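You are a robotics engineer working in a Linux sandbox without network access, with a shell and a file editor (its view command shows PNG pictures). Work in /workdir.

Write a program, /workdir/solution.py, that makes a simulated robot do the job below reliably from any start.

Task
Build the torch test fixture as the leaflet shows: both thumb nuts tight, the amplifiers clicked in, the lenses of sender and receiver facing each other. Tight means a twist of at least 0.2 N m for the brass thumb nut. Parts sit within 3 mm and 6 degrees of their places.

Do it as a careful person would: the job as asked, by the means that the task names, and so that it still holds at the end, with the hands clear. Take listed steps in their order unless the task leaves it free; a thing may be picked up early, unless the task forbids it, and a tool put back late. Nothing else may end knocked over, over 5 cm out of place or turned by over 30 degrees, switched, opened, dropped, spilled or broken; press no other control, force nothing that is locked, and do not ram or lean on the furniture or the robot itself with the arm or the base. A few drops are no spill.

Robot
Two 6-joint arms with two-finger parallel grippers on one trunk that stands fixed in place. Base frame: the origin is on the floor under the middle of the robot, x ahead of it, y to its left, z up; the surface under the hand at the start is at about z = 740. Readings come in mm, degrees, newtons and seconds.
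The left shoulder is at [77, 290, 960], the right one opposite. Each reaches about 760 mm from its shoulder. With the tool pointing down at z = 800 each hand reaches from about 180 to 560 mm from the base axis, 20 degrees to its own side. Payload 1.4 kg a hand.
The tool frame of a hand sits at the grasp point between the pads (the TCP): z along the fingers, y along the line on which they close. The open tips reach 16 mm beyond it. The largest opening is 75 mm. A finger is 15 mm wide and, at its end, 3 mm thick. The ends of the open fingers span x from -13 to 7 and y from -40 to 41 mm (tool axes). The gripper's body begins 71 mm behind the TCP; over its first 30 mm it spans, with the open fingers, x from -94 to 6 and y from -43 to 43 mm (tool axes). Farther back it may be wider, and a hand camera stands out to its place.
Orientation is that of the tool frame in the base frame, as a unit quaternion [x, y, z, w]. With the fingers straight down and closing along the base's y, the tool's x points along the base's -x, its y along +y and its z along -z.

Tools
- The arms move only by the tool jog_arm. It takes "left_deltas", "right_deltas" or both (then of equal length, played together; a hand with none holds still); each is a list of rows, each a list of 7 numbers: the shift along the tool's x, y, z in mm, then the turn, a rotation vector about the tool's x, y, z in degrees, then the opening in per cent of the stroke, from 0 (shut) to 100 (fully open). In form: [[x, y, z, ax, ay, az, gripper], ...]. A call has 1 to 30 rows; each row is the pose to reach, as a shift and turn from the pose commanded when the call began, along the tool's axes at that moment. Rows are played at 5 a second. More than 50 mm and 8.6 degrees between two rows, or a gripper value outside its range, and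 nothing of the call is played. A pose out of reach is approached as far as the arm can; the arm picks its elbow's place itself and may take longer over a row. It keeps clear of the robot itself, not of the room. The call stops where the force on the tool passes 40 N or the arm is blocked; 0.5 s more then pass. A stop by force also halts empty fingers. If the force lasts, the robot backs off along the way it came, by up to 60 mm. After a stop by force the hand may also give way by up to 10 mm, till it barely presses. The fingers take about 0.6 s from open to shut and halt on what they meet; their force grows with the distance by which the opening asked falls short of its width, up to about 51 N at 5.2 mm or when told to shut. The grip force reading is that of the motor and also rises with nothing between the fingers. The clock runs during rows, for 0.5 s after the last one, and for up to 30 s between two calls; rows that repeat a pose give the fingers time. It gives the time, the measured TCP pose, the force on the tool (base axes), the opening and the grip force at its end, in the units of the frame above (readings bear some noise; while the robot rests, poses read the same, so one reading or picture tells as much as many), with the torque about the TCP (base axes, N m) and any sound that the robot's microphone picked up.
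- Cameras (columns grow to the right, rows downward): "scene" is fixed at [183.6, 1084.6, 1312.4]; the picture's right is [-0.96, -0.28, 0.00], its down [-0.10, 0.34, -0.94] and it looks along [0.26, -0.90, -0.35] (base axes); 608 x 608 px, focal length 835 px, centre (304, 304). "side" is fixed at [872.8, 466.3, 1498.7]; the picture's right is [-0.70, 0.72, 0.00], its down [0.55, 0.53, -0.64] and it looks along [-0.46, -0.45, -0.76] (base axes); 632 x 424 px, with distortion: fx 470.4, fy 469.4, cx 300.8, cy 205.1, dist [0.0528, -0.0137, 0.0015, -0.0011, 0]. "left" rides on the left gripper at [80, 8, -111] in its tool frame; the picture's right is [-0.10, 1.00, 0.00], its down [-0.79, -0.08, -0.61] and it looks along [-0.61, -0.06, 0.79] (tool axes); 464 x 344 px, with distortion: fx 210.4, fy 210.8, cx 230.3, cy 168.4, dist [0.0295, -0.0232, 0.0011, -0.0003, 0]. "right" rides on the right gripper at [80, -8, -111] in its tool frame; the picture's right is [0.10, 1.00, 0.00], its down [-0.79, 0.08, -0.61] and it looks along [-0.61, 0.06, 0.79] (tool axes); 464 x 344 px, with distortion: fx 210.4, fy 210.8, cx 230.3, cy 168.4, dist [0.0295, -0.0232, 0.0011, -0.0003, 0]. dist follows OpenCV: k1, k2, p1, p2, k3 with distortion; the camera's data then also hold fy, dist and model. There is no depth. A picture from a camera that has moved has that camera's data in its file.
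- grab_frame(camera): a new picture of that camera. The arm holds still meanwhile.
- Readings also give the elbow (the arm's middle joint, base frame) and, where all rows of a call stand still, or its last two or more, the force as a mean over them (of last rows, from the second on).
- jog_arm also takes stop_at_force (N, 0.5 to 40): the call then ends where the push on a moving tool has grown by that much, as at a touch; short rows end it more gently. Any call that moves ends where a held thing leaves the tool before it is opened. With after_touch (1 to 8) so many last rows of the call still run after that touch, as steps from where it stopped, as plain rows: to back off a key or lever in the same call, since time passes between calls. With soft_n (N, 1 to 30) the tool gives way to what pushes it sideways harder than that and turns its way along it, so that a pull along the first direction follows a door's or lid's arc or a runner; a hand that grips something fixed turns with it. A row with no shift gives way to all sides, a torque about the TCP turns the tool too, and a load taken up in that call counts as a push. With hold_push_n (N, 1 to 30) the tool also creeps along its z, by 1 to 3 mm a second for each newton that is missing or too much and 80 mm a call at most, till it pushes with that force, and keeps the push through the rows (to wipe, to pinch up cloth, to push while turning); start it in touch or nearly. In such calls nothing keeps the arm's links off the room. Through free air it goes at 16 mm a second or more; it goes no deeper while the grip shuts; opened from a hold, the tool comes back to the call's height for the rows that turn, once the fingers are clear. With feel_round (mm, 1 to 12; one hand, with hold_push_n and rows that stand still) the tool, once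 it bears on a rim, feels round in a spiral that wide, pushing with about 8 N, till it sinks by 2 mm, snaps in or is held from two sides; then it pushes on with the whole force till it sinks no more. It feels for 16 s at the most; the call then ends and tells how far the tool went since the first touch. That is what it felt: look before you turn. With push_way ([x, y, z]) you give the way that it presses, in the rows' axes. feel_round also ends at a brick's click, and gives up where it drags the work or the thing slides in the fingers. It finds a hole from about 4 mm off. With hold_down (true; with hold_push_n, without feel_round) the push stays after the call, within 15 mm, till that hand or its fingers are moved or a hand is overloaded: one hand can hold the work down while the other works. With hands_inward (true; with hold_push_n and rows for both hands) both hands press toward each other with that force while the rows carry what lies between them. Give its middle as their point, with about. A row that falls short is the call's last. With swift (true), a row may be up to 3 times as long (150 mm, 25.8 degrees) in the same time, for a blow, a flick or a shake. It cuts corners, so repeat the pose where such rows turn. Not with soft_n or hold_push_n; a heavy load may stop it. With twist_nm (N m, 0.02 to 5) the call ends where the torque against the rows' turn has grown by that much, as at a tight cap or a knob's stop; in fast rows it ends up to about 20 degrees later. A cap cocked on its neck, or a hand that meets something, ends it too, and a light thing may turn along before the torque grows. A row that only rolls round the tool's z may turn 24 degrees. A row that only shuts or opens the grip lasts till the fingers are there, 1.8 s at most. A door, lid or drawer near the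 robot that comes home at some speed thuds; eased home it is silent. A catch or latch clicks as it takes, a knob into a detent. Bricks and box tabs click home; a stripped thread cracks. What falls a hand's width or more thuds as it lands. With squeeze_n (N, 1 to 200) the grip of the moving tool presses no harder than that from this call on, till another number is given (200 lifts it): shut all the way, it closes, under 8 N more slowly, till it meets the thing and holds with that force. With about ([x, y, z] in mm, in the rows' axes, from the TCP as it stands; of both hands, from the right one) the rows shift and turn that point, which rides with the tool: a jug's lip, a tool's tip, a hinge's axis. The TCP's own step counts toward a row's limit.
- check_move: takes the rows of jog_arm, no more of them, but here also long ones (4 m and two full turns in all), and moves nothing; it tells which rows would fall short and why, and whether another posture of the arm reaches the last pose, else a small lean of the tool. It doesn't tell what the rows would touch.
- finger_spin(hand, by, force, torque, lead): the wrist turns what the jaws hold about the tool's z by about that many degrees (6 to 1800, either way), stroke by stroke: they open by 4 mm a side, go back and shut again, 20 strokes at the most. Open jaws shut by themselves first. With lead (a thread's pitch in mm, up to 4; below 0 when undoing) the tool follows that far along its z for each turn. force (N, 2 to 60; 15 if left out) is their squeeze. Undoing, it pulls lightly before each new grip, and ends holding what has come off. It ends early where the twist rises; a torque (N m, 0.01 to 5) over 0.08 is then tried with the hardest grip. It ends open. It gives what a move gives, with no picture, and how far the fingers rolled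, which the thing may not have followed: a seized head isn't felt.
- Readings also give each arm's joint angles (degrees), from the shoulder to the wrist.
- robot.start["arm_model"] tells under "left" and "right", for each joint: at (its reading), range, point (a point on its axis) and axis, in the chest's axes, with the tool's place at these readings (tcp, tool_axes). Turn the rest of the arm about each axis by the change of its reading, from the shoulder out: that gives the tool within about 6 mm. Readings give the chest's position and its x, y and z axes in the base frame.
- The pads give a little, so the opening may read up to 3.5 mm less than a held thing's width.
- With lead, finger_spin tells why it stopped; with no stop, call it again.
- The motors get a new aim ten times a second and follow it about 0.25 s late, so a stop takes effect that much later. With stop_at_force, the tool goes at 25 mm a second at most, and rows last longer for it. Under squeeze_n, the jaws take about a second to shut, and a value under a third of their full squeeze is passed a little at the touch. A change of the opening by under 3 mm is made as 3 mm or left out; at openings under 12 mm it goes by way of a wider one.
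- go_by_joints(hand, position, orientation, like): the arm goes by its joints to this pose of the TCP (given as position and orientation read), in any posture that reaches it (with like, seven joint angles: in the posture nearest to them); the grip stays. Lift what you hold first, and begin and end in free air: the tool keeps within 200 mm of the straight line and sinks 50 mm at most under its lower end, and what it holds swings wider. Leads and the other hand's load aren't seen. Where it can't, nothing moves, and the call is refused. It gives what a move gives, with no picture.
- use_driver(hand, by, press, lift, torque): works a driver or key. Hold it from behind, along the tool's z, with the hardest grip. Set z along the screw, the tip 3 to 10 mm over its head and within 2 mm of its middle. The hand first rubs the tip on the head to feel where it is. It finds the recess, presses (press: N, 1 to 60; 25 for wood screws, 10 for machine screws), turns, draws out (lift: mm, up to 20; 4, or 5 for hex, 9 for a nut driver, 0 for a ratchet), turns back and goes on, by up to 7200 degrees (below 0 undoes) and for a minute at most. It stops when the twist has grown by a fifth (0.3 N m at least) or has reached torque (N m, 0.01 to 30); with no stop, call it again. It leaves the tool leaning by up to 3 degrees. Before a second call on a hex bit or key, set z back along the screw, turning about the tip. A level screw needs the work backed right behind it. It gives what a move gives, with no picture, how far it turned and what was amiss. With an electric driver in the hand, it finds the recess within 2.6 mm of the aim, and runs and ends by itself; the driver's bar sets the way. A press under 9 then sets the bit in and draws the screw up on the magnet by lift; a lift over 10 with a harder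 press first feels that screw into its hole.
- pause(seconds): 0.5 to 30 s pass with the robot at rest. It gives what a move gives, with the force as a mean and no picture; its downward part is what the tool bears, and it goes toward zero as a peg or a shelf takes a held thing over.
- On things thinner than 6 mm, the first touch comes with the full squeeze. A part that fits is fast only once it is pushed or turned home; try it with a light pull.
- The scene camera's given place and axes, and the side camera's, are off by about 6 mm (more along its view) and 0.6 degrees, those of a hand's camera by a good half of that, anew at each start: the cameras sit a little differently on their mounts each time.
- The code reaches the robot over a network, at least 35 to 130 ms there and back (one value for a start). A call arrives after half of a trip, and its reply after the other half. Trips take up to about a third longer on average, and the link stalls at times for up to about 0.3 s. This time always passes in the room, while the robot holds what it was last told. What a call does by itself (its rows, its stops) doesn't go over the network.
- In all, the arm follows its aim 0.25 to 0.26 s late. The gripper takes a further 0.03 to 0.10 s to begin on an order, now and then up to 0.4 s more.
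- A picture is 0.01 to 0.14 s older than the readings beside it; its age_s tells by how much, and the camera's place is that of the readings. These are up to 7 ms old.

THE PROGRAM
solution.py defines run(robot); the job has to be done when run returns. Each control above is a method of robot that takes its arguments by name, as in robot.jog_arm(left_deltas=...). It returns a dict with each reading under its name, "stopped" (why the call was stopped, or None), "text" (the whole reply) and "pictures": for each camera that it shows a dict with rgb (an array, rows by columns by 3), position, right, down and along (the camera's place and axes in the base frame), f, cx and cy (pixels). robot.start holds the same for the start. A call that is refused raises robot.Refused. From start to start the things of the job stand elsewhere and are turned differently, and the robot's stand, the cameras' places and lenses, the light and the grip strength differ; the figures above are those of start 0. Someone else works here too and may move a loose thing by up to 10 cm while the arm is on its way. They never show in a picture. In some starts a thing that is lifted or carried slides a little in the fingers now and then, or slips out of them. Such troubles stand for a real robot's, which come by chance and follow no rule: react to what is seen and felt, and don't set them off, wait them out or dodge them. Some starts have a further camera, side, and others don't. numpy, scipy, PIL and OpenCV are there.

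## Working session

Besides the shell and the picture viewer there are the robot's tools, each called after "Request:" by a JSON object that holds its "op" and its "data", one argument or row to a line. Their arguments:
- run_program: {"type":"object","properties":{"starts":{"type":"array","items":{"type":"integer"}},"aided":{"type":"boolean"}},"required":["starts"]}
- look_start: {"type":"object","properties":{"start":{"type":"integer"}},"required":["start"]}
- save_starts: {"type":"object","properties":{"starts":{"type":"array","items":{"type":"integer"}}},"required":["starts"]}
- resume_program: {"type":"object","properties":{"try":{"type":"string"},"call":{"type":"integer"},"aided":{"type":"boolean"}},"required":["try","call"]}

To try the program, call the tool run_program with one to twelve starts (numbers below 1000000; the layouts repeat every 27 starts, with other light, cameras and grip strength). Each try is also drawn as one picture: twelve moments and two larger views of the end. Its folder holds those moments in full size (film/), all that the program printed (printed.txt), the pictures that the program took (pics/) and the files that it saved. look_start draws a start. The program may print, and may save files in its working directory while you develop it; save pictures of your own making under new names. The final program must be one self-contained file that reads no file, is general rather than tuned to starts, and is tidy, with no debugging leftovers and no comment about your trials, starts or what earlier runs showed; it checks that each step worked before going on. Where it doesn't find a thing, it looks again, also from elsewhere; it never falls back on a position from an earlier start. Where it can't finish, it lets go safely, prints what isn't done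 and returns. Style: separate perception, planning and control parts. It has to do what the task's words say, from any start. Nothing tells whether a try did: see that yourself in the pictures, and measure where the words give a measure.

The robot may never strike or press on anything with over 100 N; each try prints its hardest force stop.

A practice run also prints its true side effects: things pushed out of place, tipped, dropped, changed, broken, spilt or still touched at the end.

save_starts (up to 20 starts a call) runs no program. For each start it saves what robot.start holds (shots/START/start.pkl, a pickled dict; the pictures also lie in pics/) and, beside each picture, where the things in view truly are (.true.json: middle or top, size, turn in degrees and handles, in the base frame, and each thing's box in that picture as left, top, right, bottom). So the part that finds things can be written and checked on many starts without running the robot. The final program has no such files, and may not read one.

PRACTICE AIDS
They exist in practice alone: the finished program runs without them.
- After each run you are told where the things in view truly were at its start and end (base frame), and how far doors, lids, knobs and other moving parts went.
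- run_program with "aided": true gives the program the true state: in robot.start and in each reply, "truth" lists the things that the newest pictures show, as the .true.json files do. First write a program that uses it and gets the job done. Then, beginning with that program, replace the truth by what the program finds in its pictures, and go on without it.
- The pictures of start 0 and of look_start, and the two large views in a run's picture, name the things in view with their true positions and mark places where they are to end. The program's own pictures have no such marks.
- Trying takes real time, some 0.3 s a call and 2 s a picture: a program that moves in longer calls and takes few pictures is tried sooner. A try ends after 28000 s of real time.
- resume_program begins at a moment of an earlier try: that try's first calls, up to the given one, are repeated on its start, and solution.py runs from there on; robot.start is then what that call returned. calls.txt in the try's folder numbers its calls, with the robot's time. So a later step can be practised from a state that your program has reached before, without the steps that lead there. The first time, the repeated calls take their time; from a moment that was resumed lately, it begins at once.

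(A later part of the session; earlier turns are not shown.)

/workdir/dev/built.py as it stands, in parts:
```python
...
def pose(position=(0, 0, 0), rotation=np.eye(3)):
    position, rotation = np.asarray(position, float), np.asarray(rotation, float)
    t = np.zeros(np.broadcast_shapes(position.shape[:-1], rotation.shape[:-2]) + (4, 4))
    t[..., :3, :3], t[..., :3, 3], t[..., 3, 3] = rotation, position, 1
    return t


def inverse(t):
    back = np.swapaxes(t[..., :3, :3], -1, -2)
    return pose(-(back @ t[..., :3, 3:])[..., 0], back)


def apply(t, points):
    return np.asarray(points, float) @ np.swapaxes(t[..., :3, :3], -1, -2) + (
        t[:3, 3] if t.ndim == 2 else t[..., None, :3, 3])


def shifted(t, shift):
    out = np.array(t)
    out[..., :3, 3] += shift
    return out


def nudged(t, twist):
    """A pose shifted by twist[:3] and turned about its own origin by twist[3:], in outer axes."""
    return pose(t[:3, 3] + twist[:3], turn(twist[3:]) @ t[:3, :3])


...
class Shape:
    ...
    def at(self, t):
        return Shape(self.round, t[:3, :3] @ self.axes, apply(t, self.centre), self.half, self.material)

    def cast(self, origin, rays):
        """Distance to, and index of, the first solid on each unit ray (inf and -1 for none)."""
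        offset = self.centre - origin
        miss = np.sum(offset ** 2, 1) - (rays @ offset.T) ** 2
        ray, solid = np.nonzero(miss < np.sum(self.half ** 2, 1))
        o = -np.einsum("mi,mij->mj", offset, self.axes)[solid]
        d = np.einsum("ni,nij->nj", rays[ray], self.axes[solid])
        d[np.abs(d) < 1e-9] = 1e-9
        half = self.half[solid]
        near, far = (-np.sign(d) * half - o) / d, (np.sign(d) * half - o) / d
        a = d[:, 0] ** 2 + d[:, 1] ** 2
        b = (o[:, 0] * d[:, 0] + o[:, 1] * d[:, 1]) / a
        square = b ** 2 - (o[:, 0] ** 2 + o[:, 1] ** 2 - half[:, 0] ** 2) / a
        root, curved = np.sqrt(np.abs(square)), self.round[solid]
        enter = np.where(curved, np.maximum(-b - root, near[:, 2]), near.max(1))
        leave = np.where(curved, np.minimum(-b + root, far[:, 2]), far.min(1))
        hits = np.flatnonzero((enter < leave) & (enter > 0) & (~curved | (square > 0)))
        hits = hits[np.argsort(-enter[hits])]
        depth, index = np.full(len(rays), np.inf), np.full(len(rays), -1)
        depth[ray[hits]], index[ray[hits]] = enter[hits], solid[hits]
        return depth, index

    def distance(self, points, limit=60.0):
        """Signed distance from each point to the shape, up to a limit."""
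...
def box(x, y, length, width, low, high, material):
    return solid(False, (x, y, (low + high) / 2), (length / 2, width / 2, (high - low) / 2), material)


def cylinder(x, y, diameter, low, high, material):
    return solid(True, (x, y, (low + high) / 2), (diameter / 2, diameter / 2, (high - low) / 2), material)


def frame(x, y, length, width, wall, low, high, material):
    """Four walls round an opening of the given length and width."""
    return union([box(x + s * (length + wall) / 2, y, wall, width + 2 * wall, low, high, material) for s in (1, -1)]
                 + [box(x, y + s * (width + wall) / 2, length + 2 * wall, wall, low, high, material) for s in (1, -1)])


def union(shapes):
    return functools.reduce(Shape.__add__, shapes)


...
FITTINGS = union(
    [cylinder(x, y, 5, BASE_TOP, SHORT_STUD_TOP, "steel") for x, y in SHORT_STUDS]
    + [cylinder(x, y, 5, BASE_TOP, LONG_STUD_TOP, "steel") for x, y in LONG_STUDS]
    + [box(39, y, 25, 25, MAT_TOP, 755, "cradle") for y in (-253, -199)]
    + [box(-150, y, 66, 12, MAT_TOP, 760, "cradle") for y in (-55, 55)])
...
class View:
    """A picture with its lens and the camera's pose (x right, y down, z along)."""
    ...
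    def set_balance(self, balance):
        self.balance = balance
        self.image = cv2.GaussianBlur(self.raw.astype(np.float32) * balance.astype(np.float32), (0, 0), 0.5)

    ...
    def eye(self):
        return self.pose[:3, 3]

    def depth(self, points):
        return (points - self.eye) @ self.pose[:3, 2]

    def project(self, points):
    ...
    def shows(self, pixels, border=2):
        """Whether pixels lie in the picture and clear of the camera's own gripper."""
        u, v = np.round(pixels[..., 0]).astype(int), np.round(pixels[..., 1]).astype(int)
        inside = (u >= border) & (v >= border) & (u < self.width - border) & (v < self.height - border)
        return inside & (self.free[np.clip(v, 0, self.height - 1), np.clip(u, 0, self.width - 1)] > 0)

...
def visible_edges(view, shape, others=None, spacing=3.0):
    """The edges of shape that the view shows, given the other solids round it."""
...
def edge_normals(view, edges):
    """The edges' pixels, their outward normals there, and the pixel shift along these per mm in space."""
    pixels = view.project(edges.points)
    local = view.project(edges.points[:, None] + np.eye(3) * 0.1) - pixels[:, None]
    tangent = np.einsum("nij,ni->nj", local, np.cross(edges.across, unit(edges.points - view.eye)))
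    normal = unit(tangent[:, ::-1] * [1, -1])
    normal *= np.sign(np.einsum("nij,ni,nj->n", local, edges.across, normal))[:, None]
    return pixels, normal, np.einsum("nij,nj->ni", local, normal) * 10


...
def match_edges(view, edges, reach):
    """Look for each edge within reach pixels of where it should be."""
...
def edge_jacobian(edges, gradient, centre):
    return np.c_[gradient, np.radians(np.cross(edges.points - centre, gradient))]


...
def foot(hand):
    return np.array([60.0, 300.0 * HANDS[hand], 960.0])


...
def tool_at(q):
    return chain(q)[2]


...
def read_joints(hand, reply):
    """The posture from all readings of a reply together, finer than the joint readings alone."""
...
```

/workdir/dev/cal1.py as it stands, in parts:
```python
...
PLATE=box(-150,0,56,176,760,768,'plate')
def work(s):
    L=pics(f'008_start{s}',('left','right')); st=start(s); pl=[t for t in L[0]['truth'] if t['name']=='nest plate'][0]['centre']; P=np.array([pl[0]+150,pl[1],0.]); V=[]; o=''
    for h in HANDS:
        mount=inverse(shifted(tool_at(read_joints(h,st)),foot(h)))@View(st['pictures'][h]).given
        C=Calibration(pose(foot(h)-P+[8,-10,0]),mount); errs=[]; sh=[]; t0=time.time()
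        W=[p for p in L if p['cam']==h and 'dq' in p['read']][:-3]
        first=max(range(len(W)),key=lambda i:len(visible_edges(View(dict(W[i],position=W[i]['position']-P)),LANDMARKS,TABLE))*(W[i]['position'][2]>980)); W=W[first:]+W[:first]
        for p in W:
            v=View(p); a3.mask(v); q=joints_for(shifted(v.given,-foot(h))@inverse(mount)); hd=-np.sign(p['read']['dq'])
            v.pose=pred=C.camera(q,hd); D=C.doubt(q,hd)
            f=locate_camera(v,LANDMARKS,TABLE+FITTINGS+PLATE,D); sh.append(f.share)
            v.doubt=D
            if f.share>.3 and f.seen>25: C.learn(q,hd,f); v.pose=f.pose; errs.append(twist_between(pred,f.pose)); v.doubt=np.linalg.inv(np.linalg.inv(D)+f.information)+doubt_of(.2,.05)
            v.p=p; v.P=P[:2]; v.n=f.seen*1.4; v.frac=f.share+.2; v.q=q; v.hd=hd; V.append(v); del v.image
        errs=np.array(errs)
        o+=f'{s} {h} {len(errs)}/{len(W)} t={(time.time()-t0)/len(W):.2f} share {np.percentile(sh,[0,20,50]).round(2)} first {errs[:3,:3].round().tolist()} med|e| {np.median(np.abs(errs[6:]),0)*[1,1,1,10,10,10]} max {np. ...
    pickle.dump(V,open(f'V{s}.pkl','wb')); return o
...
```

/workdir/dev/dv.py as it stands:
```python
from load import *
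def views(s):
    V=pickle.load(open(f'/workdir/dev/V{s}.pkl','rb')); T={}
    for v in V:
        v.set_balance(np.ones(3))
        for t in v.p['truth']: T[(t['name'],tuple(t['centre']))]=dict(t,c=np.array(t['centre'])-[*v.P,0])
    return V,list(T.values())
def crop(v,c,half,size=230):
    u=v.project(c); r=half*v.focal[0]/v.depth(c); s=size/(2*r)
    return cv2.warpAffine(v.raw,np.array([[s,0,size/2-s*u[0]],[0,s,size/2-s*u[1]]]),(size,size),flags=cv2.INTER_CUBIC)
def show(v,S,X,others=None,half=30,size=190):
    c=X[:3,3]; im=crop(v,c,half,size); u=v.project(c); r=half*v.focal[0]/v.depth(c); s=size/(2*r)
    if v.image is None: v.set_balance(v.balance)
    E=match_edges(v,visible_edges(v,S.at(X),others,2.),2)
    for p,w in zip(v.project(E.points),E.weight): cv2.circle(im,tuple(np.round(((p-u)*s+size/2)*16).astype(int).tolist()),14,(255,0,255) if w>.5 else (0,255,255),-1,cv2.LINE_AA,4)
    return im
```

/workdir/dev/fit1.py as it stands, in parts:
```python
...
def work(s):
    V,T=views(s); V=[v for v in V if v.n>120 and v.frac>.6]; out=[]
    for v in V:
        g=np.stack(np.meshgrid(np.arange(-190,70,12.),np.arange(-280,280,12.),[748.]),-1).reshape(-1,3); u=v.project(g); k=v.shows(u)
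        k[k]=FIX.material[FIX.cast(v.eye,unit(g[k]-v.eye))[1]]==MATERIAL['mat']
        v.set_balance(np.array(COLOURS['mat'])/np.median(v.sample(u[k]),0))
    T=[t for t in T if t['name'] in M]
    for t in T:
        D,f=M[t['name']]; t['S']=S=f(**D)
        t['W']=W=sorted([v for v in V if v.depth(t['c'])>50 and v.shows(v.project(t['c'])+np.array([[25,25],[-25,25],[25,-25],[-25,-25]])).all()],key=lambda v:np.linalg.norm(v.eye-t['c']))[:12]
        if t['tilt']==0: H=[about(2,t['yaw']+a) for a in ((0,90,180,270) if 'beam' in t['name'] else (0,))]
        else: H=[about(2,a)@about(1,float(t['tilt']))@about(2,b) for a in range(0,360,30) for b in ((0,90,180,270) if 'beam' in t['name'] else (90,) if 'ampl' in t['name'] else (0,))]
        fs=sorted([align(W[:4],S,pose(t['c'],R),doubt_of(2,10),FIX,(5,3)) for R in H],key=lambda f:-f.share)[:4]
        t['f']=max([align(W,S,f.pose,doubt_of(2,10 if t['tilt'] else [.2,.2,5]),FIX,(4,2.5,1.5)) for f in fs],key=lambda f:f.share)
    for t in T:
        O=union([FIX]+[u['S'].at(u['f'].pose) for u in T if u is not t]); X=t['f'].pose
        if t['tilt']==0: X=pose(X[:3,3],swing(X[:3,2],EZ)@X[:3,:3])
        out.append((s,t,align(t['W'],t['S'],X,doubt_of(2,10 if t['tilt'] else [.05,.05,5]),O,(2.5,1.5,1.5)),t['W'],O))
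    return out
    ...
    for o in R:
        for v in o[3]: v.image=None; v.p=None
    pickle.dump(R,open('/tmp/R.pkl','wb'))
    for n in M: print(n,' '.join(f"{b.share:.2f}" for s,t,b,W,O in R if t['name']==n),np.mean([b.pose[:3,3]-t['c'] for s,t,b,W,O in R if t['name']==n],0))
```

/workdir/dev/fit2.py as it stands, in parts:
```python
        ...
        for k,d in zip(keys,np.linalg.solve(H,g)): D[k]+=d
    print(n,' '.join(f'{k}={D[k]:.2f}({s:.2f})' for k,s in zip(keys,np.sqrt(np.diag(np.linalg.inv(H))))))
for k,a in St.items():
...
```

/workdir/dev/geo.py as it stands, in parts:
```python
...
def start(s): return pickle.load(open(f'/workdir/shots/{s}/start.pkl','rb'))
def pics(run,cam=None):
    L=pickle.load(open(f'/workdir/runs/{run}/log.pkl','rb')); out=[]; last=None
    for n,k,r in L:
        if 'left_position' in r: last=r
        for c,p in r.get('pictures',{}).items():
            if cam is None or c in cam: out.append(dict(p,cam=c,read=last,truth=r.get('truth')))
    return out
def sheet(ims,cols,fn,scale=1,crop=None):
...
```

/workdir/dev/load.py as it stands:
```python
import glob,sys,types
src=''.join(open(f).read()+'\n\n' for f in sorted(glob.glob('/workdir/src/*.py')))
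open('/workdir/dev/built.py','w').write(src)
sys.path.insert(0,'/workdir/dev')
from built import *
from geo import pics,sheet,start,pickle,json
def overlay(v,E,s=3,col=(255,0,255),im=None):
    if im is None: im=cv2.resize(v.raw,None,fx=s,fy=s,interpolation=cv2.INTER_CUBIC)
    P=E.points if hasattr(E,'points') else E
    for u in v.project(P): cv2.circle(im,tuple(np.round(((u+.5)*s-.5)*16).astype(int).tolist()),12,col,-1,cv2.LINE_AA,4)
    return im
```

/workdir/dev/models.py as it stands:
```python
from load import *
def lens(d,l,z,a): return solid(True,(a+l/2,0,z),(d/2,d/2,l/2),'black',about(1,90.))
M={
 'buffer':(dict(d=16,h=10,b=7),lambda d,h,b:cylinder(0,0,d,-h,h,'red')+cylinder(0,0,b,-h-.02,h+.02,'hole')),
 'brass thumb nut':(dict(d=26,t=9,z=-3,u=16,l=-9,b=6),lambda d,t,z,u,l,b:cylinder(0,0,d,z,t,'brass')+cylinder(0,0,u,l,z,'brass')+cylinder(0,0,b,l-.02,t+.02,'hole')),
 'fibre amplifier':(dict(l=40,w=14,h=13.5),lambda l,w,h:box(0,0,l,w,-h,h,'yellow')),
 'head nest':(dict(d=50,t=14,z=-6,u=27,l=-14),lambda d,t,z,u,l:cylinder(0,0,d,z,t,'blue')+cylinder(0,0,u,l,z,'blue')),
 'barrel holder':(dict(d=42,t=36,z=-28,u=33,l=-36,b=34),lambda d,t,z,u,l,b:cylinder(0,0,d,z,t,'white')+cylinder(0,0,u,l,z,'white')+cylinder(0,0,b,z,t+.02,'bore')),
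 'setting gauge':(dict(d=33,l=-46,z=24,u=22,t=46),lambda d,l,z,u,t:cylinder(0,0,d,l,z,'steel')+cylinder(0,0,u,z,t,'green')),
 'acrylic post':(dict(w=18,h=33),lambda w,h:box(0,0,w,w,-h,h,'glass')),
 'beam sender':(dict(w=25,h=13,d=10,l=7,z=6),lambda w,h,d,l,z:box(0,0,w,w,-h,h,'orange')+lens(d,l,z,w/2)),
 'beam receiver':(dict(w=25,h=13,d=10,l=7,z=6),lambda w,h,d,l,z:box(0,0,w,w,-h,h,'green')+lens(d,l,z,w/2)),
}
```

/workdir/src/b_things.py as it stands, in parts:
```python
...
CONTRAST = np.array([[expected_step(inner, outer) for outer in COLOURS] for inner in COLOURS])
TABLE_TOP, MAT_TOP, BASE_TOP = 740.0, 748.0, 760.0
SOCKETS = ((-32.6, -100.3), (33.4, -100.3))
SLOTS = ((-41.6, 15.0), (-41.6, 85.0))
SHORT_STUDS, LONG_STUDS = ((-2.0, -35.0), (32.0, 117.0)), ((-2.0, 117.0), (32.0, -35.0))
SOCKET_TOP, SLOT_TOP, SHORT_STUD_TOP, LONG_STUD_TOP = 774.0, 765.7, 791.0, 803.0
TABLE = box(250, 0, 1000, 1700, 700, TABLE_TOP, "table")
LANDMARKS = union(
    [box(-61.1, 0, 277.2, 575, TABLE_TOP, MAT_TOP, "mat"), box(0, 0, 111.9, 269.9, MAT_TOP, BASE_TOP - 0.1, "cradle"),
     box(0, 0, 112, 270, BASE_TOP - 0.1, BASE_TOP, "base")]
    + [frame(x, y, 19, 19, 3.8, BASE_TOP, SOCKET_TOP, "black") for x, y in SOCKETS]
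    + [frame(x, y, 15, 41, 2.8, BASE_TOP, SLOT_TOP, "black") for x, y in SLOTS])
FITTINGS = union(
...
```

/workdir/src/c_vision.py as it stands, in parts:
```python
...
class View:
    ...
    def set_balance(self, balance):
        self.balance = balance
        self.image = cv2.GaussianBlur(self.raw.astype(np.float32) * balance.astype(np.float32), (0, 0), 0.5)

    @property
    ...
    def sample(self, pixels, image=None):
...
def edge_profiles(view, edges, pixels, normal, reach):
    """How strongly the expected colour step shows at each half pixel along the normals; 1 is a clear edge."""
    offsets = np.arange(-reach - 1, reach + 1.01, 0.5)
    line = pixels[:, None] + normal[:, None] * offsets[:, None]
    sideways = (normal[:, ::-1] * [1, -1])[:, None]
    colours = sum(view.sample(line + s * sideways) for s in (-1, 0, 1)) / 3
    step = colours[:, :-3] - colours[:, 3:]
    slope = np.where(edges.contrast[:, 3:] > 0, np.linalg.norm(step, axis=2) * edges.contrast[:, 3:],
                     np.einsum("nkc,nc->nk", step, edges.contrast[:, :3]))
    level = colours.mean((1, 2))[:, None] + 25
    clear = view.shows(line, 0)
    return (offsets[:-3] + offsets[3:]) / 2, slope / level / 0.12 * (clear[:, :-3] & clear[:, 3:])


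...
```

```bash
cd /workdir; python3 - <<'E'
s=open('/workdir/src/c_vision.py').read()
s=s.replace('''        self.image = cv2.GaussianBlur(self.raw.astype(np.float32) * balance.astype(np.float32), (0, 0), 0.5)
''','''        balanced = self.raw.astype(np.float32) * balance.astype(np.float32)
        self.image = cv2.GaussianBlur(balanced, (0, 0), 0.5)
        self.light = cv2.GaussianBlur((balanced / 128) ** 2.2, (0, 0), 0.5)
''')
s=s.replace("colours = sum(view.sample(line + s * sideways) for s in (-1, 0, 1)) / 3","colours = sum(view.sample(line + s * sideways, view.light) for s in (-1, 0, 1)) / 3")
s=s.replace("level = colours.mean((1, 2))[:, None] + 25","level = colours.mean((1, 2))[:, None] + 0.1").replace("slope / level / 0.12","slope / level / 0.26")
open('/workdir/src/c_vision.py','w').write(s)
E
cd dev; sed -i 's/del v.image/del v.image, v.light/' cal1.py; sed -i 's/v.image=None;/v.image=v.light=None;/' fit1.py; export OMP_NUM_THREADS=1; python3 cal1.py | grep -v off | cut -c1-52,110-; python3 fit1.py; python3 fit2.py | head -9
```

```text
1 left 32/32 t=0.04 share [0.6 0.7 0.8] first [[-25. [0.4 0.7 0.3 0.5 0.9 0.7] max 3.5
1 right 28/28 t=0.04 share [0.6 0.7 0.8] first [[-13e| [0.4 0.8 0.4 0.5 0.9 1.1] max 1.7
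6 left 32/32 t=0.04 share [0.5 0.6 0.7] first [[-0.0|e| [0.6 0.3 0.4 0.8 1.4 0.7] max 3.2
6 right 26/26 t=0.03 share [0.5 0.6 0.7] first [[-7.[0.4 0.5 0.3 0.8 0.8 1. ] max 2.1
7 left 27/28 t=0.04 share [0.5 0.6 0.7] first [[-5.0e| [0.4 0.8 0.3 0.5 1.3 0.6] max 2.2
7 right 30/30 t=0.04 share [0.4 0.6 0.7] first [[5.0 [0.4 0.3 0.3 0.7 0.7 0.6] max 1.6
11 left 28/28 t=0.04 share [0.6 0.7 0.7] first [[-5.| [0.4 0.4 0.4 0.6 0.8 0.7] max 2.0
11 right 29/30 t=0.04 share [0.3 0.6 0.8] first [[-1|e| [0.2 0.3 0.2 0.4 0.7 1. ] max 1.6
12 left 28/30 t=0.03 share [0.6 0.7 0.7] first [[3.0| [0.5 0.5 0.4 0.6 0.9 1. ] max 1.6
12 right 28/28 t=0.04 share [0.5 0.7 0.8] first [[-1d|e| [0.5 0.4 0.2 0.7 0.7 0.6] max 1.6
19 left 30/30 t=0.03 share [0.6 0.7 0.8] first [[-9.e| [0.2 0.7 0.4 0.8 0.7 0.7] max 2.0
19 right 28/28 t=0.04 share [0.6 0.7 0.7] first [[-9e| [0.4 0.6 0.4 1.  1.  1.3] max 4.1

buffer 0.57 0.62 0.69 0.66 0.42 0.43 0.59 0.50 0.65 0.47 0.64 0.33 0.57 0.58 0.50 0.55 0.61 0.49 0.54 0.63 0.49 0.66 0.59 0.67 [-0.5 -0.6 -0.5]
brass thumb nut 0.49 0.67 0.42 0.48 0.57 0.63 0.52 0.78 0.42 0.52 0.79 0.69 [-0.4 -0.6 -0.4]
fibre amplifier 0.76 0.60 0.78 0.73 0.60 0.53 0.63 0.57 0.75 0.74 0.45 0.56 [ 0.4 -0.3 -1.5]
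head nest 0.46 0.46 0.44 0.48 0.35 0.44 [-0.1 -0.1  0.4]
barrel holder 0.61 0.60 0.58 0.65 0.38 0.58 [ 0.1 -0.4 -1.6]
setting gauge 0.59 0.53 0.52 0.42 0.47 0.48 [-0.4 -0.2 -2.1]
acrylic post 0.16 0.15 0.69 0.11 0.58 0.11 0.31 0.62 0.08 0.71 0.08 0.35 [ 0.2 -0.4 -2.2]
beam sender 0.69 0.63 0.70 0.59 0.64 0.57 [ 1.2 -0.2 -1.1]
beam receiver 0.41 0.54 0.31 0.50 0.55 0.47 [ 1.9  0.5 -1.5]
buffer d=15.94(0.03) h=10.43(0.07) b=6.37(0.07)
brass thumb nut d=26.01(0.05) t=9.09(0.30) z=-3.31(0.30) u=16.35(0.63) l=-8.94(0.41) b=6.10(0.12)
fibre amplifier l=38.79(0.06) w=13.38(0.10) h=13.00(0.03)
head nest d=49.76(0.05) t=13.56(0.41) z=-3.20(0.41) u=27.39(0.92) l=-13.81(0.62)
barrel holder d=41.77(0.04) t=36.03(0.41) z=-26.46(0.43) u=32.27(0.42) l=-35.55(0.51) b=33.04(0.08)
setting gauge d=32.78(0.04) l=-45.12(0.43) z=23.74(0.41) u=22.31(0.06) t=45.86(0.41)
acrylic post w=17.51(0.03) h=33.73(0.44)
beam sender w=24.39(0.05) h=13.18(0.05) d=10.24(0.12) l=5.95(0.11) z=6.23(0.12)
beam receiver w=24.54(0.05) h=13.15(0.07) d=9.87(0.12) l=5.86(0.09) z=6.79(0.13)
```

```bash
cd /workdir/dev; cat > ba2.py <<'E'
from dv import *
from models import M
np.set_printoptions(precision=2,suppress=True,linewidth=220)
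D=dict(bl=112,bw=270,bz=760,mx0=-199.7,mx1=77.5,my0=-287.5,my1=287.5,sx0=-32.6,sx1=33.4,sy=-100.3,si=19,so=26.6,sz=774,ax=-41.6,ay0=15,ay1=85,ai=15,aj=41,aw=2.8,az=765.7,pw=56,pl=176,px=-150,py=0,hb=34,hh=28,hy=28,hs=6.2,hx=17,hyy=76,pz=768,tz=740)
def model(d):
    d=types.SimpleNamespace(**d)
    S=[box((d.mx0+d.mx1)/2,(d.my0+d.my1)/2,d.mx1-d.mx0,d.my1-d.my0,d.tz,748,'mat'),box(0,0,d.bl-.02,d.bw-.02,748,d.bz-.1,'cradle'),box(0,0,d.bl,d.bw,d.bz-.1,d.bz,'base')]
    S+=[frame(x,d.sy,d.si,d.si,(d.so-d.si)/2,d.bz,d.sz,'black') for x in (d.sx0,d.sx1)]
    S+=[frame(d.ax,y,d.ai,d.aj,d.aw,d.bz,d.az,'black') for y in (d.ay0,d.ay1)]
    S+=[box(d.px,d.py,d.pw,d.pl,760,d.pz,'plate')]
    S+=[cylinder(d.px+a*d.hx,d.py+b*d.hyy,d.hs,767,d.pz+.05,'hole') for a in(1,-1) for b in(1,-1)]
    S+=[cylinder(d.px,d.py+d.hy,d.hb,767,d.pz+.05,'hole'),cylinder(d.px,d.py-d.hy,d.hh,767,d.pz+.05,'hole')]
    return union(S)
R=pickle.load(open('/tmp/R.pkl','rb')); keys=list(D); nk=len(keys); D0=dict(D); sig=np.array([.05 if k in('pl',) else 3 for k in keys]); G={}
REST={'buffer':10,'brass thumb nut':9,'head nest':14,'barrel holder':36,'setting gauge':46,'acrylic post':33,'beam sender':13,'beam receiver':13,'fibre amplifier':7}
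for s,t,b,W,O in R:
    g=G.setdefault(s,dict(V={},P=[]))
    for v in W:
        if v.image is None: v.set_balance(v.balance)
        g['V'][id(v)]=v
    flat=t['tilt']==(90 if 'ampl' in t['name'] else 0) and b.share>.3
    g['P'].append([t,b.pose,flat])
table=box(250,0,1000,1700,700,738,'table')
for it in range(4):
    S=model(D); Ss=[model({**D,k:D[k]+.01}) for k in keys]; H=np.diag(sig**-2.); gg=np.array([D0[k]-D[k] for k in keys])/sig**2; back=[]
    for s,g in G.items():
        V=list(g['V'].values()); P=g['P']; n=nk+6*len(V)+6*len(P); A=np.zeros((n,n)); a=np.zeros(n); PS=[p[0]['S'].at(p[1]) for p in P]
        for i,v in enumerate(V):
            ci=np.arange(6)+nk+6*i; A[ci,ci]+=np.array([1/9]*3+[1]*3)
            E=match_edges(v,visible_edges(v,S,union([table,FITTINGS]+PS)),2); px,nm,gr=edge_normals(v,E); e=np.sum((E.found-px)*nm,1); w=E.weight/(1+(e/.9)**2)**2/.6**2
            o=np.argmin([np.abs(S[[j]].distance(E.points))-1e-4*j for j in range(len(S))],0); loc=np.einsum('ni,nij->nj',E.points-S.centre[o],S.axes[o])/S.half[o]
            J=np.c_[np.stack([np.sum((T.centre[o]+np.einsum('nij,nj->ni',T.axes[o],loc*T.half[o])-E.points)*gr,1)*100 for T in Ss],1),-edge_jacobian(E,gr,v.eye)]
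            ix=np.r_[np.arange(nk),ci]; A[np.ix_(ix,ix)]+=J.T*w@J; a[ix]+=J.T*w@e
            for j,p in enumerate(P):
                if not p[2] or not v.shows(v.project(p[1][:3,3])): continue
                E=visible_edges(v,PS[j],union([S,table,FITTINGS]+PS[:j]+PS[j+1:]))
                if len(E)<10: continue
                match_edges(v,E,2.5); px,nm,gr=edge_normals(v,E); e=np.sum((E.found-px)*nm,1); w=E.weight/(1+(e/1.2)**2)**2/.8**2
                J=np.c_[-edge_jacobian(E,gr,v.eye),edge_jacobian(E,gr,p[1][:3,3])]; ix=np.r_[ci,np.arange(6)+nk+6*len(V)+6*j]; A[np.ix_(ix,ix)]+=J.T*w@J; a[ix]+=J.T*w@e
        for j,p in enumerate(P):
            ix=np.arange(6)+nk+6*len(V)+6*j; t=p[0]; z=REST[t['name']]+(748 if t['c'][2]-REST[t['name']]>744 else 740); sg=np.array([.5 if 'beam' not in t['name'] else 5]*2+[.1,.3,.3,3]); A[ix,ix]+=sg**-2; a[ix[:3]]+=(np.r_[t['c'][:2],z]-p[1][:3,3])*sg[:3]**-2*p[2]
        Ai=np.linalg.inv(A[nk:,nk:]); H+=A[:nk,:nk]-A[:nk,nk:]@Ai@A[nk:,:nk]; gg+=a[:nk]-A[:nk,nk:]@Ai@a[nk:]; back.append((V,P,Ai,A[nk:,:nk],a[nk:]))
    x=np.linalg.solve(H,gg)
    for k,d in zip(keys,x): D[k]+=d
    for V,P,Ai,B,a in back:
        y=(Ai@(a-B@x)).reshape(-1,6)
        for v,d in zip(V,y): v.pose=nudged(v.pose,d)
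        for p,d in zip(P,y[len(V):]): p[1]=nudged(p[1],d)
    if it>1: print(', '.join(f'{k}={D[k]:.2f}' for k in keys))
E
time python3 ba2.py
```

```text
bl=112.03, bw=270.20, bz=761.95, mx0=-199.68, mx1=79.88, my0=-290.12, my1=289.61, sx0=-32.75, sx1=33.43, sy=-100.37, si=18.87, so=26.96, sz=776.17, ax=-41.78, ay0=14.94, ay1=85.11, ai=15.09, aj=41.11, aw=2.97, az=767.94, pw=56.03, pl=175.98, px=-150.02, py=0.02, hb=34.59, hh=28.56, hy=28.06, hs=7.15, hx=17.02, hyy=75.14, pz=768.32, tz=740.33
bl=112.03, bw=270.19, bz=761.97, mx0=-199.68, mx1=79.91, my0=-290.16, my1=289.64, sx0=-32.75, sx1=33.43, sy=-100.37, si=18.86, so=26.96, sz=776.20, ax=-41.78, ay0=14.94, ay1=85.10, ai=15.09, aj=41.11, aw=2.97, az=767.98, pw=56.03, pl=175.98, px=-150.02, py=0.02, hb=34.60, hh=28.57, hy=28.06, hs=7.18, hx=17.02, hyy=75.12, pz=768.33, tz=740.32
real	0m20.642s
user	0m24.169s
sys	0m0.459s
```

```bash
cd /workdir; python3 - <<'E'
s=open('/workdir/src/b_things.py').read()
s=s.replace("740.0, 748.0, 760.0","740.0, 748.0, 762.0").replace("((-32.6, -100.3), (33.4, -100.3))","((-32.8, -100.3), (33.3, -100.3))").replace("((-41.6, 15.0), (-41.6, 85.0))","((-41.8, 15.0), (-41.8, 85.0))")
s=s.replace("774.0, 765.7, 791.0, 803.0","776.1, 768.0, 793.0, 805.0").replace("box(-61.1, 0, 277.2, 575,","box(-60, 0, 279.8, 579.8,").replace("19, 19, 3.8,","19, 19, 4,").replace("15, 41, 2.8,","15, 41, 3,").replace("117.0","115.0")
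open('/workdir/src/b_things.py','w').write(s)
E
cd dev; export OMP_NUM_THREADS=1; python3 cal1.py | cut -c1-230 | sed 's/first.*med/med/' | head -8; python3 fit1.py; python3 fit2.py | head -9
cat > /tmp/q.py <<'E'
import sys; sys.path.insert(0,'/workdir/dev')
from dv import *
from cal1 import PLATE
ims=[]
for c,half,n in (((15,115,785),36,3),((15,-35,785),36,3),((-42,50,765),55,3),((-150,55,755),45,3)):
  C=[]
  for s in (6,7,11,12):
    V,T=views(s); C+=[v for v in V if v.frac>.75 and v.shows(v.project(np.array(c)+np.array([[0,0,20],[20,20,-20],[-20,-20,-20]]))).all()]
  C.sort(key=lambda v:np.linalg.norm(v.eye-c)+2.*(v.eye[2]-c[2]))
  for v in C[:n]:
    im=crop(v,np.array(c),half,300); u=v.project(c); k=300/(2*half*v.focal[0]/v.depth(np.array(c)))
    P=np.array([[x,y,z] for L,t in((SHORT_STUDS,SHORT_STUD_TOP),(LONG_STUDS,LONG_STUD_TOP)) for x,y in L for z in (762,t)]+[[-150+a*33,55+b*6,760] for a in(1,-1) for b in (1,-1)])
    for p in v.project(P): cv2.circle(im,tuple(np.round(((p-u)*k+150)*16).astype(int).tolist()),24,(255,0,255),-1,cv2.LINE_AA,4)
    ims.append(im)
sheet(ims,4,'a')
E
python3 /tmp/q.py
```

```text
1 left 32/32 t=0.04 share [0.6 0.7 0.8] med|e| [0.4 0.6 0.2 0.5 0.6 0.8] max 2.4
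      off [ 0.  -0.2 -0.  -2.5  1.   3.1] flex [ 0.6 -0.8  2.7  2. ] play [-0.7 -0.4 -0.1  0.  -1.3 -0.6] stand [-13.1   1.1  -3.2   0.   -0.8   0.2] mount [ 4.2  3.6 -4.3]
1 right 28/28 t=0.04 share [0.7 0.8 0.8] med|e| [0.3 0.6 0.3 0.6 0.5 1.2] max 1.8
      off [ 0.5 -0.1  0.2 -1.3  1.4 -0.3] flex [0.4 0.3 1.5 2.1] play [-0.8 -0.3  0.1 -0.  -0.8 -0.6] stand [-4.5  0.3 -0.2  0.1 -0.5  0. ] mount [ 3.4  0.5 -1.7]
6 left 32/32 t=0.04 share [0.5 0.7 0.8] med|e| [0.3 0.2 0.3 0.7 0.8 0.4] max 1.8
      off [-0.1  0.2  0.2 -0.5 -1.   1.1] flex [0.5 0.3 3.2 1.9] play [-1.7 -0.4  0.  -0.5 -0.9 -0.8] stand [-0.8 -2.2 -2.4 -0.1 -0.9 -0.1] mount [ 3.3  3.7 -2.1]
6 right 26/26 t=0.04 share [0.5 0.7 0.8] med|e| [0.3 0.4 0.2 0.6 0.6 0.5] max 1.8
      off [ 0.3 -0.1  0.5  1.8  1.4  3.5] flex [0.3 0.1 2.9 1.8] play [-1.4 -0.5  0.1 -0.2 -0.6 -0.5] stand [ 9.9 -2.  -2.7  0.  -0.3  0.1] mount [-1.6 -0.6  1.8]
buffer d=15.94(0.03) h=10.43(0.07) b=6.37(0.07)
brass thumb nut d=26.01(0.05) t=9.09(0.30) z=-3.31(0.30) u=16.35(0.63) l=-8.94(0.41) b=6.10(0.12)
fibre amplifier l=38.79(0.06) w=13.38(0.10) h=13.00(0.03)
head nest d=49.76(0.05) t=13.56(0.41) z=-3.20(0.41) u=27.39(0.92) l=-13.81(0.62)
barrel holder d=41.77(0.04) t=36.03(0.41) z=-26.46(0.43) u=32.27(0.42) l=-35.55(0.51) b=33.04(0.08)
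setting gauge d=32.78(0.04) l=-45.12(0.43) z=23.74(0.41) u=22.31(0.06) t=45.86(0.41)
acrylic post w=17.51(0.03) h=33.73(0.44)
beam sender w=24.39(0.05) h=13.18(0.05) d=10.24(0.12) l=5.95(0.11) z=6.23(0.12)
beam receiver w=24.54(0.05) h=13.15(0.07) d=9.87(0.12) l=5.86(0.09) z=6.79(0.13)
numpy/_core/fromnumeric.py:3860: RuntimeWarning: Mean of empty slice.
  return _methods._mean(a, axis=axis, dtype=dtype,
numpy/_core/_methods.py:136: RuntimeWarning: invalid value encountered in divide
  ret = um.true_divide(
numpy/linalg/_linalg.py:2431: RuntimeWarning: invalid value encountered in det
  r = _umath_linalg.det(a, signature=signature)
multiprocessing.pool.RemoteTraceback: 
"""
Traceback (most recent call last):
  File "/workdir/dev/fit1.py", line 18, in work
    fs=sorted([align(W[:4],S,pose(t['c'],R),doubt_of(2,10),FIX,(5,3)) for R in H],key=lambda f:-f.share)[:4]
               ~~~~~^^^^^^^^^^^^^^^^^^^^^^^^^^^^^^^^^^^^^^^^^^^^^^^^^
  File "/workdir/dev/built.py", line 494, in align
    sum(vector for _, vector in terms) - trust @ twist_between(guess, current))
                                                 ~~~~~~~~~~~~~^^^^^^^^^^^^^^^^
  File "/workdir/dev/built.py", line 75, in twist_between
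    return np.concatenate([b[..., :3, 3] - a[..., :3, 3], turn_vector(rotation)], -1)
                                                          ~~~~~~~~~~~^^^^^^^^^^
  File "/workdir/dev/built.py", line 30, in turn_vector
    return Rotation.from_matrix(rotation).as_rotvec(degrees=True)
           ~~~~~~~~~~~~~~~~~~~~^^^^^^^^^^
  File "scipy/spatial/transform/_rotation.pyx", line 1159, in scipy.spatial.transform._rotation.Rotation.from_matrix
numpy.linalg.LinAlgError: SVD did not converge
"""

The above exception was the direct cause of the following exception:

Traceback (most recent call last):
  File "/workdir/dev/fit1.py", line 27, in <module>
    R=sum(mp.Pool(2).map(work,[1,6,7,11,12,19]),[])
          ~~~~~~~~~~~~~~^^^^^^^^^^^^^^^^^^^^^^^
numpy.linalg.LinAlgError: SVD did not converge
```

View /workdir/v/a.png

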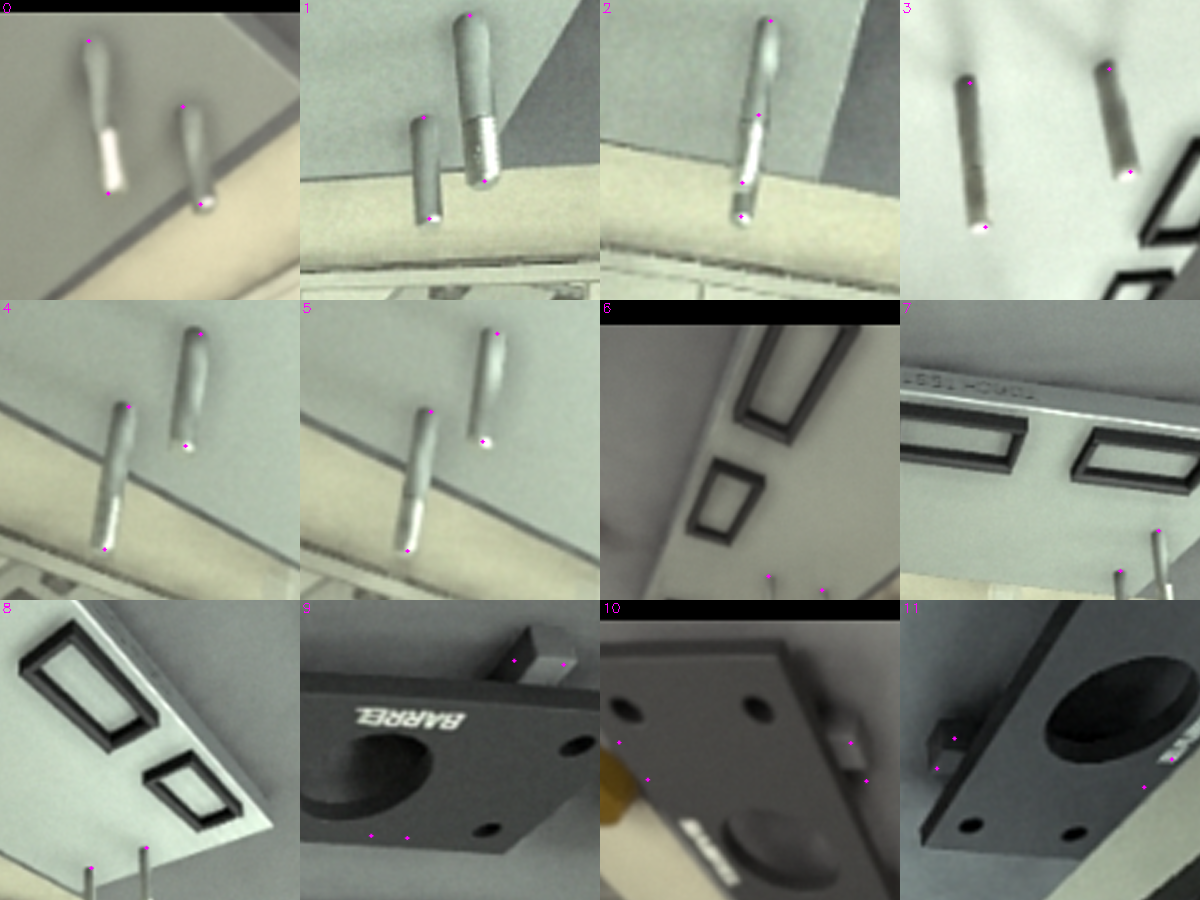

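```bash
cd /workdir
cd dev; sed -i "s/v.set_balance(np.array(COLOURS\['mat'\])\/np.median(v.sample(u\[k\]),0))/v.set_balance(np.array(COLOURS['mat'])\/np.median(v.sample(u[k]),0) if k.sum()>20 else np.ones(3))/" fit1.py; export OMP_NUM_THREADS=1; python3 fit1.py | sed 's/ 0\.[0-9]* 0.*\[/ [/'; python3 fit2.py | head -9
cat > /tmp/q.py <<'E'
import sys; sys.path.insert(0,'/workdir/dev')
from dv import *
F=np.array([(16,-8,3),(0,-12,5),(-15,-17,9),(-30,-26,14),(-45,-42,18),(-58,-65,20),(-68,-90,20)],float)
def draw(im,v,T,op,f):
    for sg in (1,-1):
        C=np.array([[[6,sg*op/2,z],[6,sg*(op/2+t),z],[x,sg*(op/2+t),z],[x,sg*op/2,z]] for z,x,t in F])
        for k in range(4): cv2.polylines(im,[np.round(f(v.project(apply(T,C[:,k])))*16).astype(np.int32)],False,(255,0,255) if k<2 else (0,255,255),1,cv2.LINE_AA,4)
    B=np.array([[x,y,z] for x in (-94,6) for y in (-45,45) for z in (-101,-66)],float)
    cv2.polylines(im,[cv2.convexHull(np.round(f(v.project(apply(T,B)))*16).astype(np.int32))],True,(0,255,0),1,cv2.LINE_AA,4)
ims=[]
P=pics('008_start12',('left',))[-3:]; st=start(12); M=inverse(shifted(tool_at(read_joints('left',st)),foot('left')))@View(st['pictures']['left']).given
for p in (P[0],P[2]):
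    v=View(p); v.pose=shifted(M,[-2.7,-4,-0.3]); im=cv2.resize(v.raw[100:344,20:444],None,fx=1.4,fy=1.4,interpolation=cv2.INTER_CUBIC); draw(im,v,pose(),p['read']['left_opening'],lambda u:(u-[20,100]+.5)*1.4-.5); ims.append(im)
for s,h in ((19,'left'),(9,'left')):
    st=start(s); v=View(st['pictures']['scene']); T=shifted(tool_at(read_joints(h,st)),foot(h)); c=apply(T,[[-30,0,-40]])[0]; im=crop(v,c,100,342); u=v.project(c); k=342/(200*v.focal[0]/v.depth(c)); draw(im,v,T,75,lambda p:(p-u)*k+171); ims.append(im)
sheet(ims,2,'a')
E
python3 /tmp/q.py
```

```text
buffer [-0.3  0.3  0.6]
brass thumb nut [-0.   0.4  0.7]
fibre amplifier [ 0.4 -0.3  0.2]
head nest [-0.3  0.3  1.5]
barrel holder [0.5 0.2 0.6]
setting gauge [-0.3 -0.3 -0.1]
acrylic post [ 0.3 -0.6 -0.2]
beam sender [ 1.2 -0.4  0.5]
beam receiver [1.8 0.5 0.3]
buffer d=16.02(0.03) h=10.42(0.03) b=6.38(0.07)
brass thumb nut d=26.20(0.05) t=9.16(0.30) z=-3.29(0.30) u=16.00(0.64) l=-8.99(0.42) b=6.14(0.11)
fibre amplifier l=38.97(0.06) w=13.28(0.08) h=12.99(0.03)
head nest d=50.10(0.05) t=13.38(0.41) z=-3.07(0.41) u=27.16(0.83) l=-13.32(0.61)
barrel holder d=42.01(0.03) t=35.92(0.41) z=-24.17(0.43) u=33.30(0.20) l=-35.18(0.43) b=33.10(0.08)
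setting gauge d=32.81(0.04) l=-44.67(0.42) z=23.59(0.41) u=22.42(0.06) t=45.78(0.41)
acrylic post w=17.54(0.03) h=32.71(0.06)
beam sender w=24.43(0.05) h=13.05(0.04) d=10.22(0.11) l=5.98(0.10) z=6.21(0.10)
beam receiver w=24.63(0.05) h=13.17(0.05) d=9.88(0.12) l=5.76(0.09) z=6.87(0.11)
```

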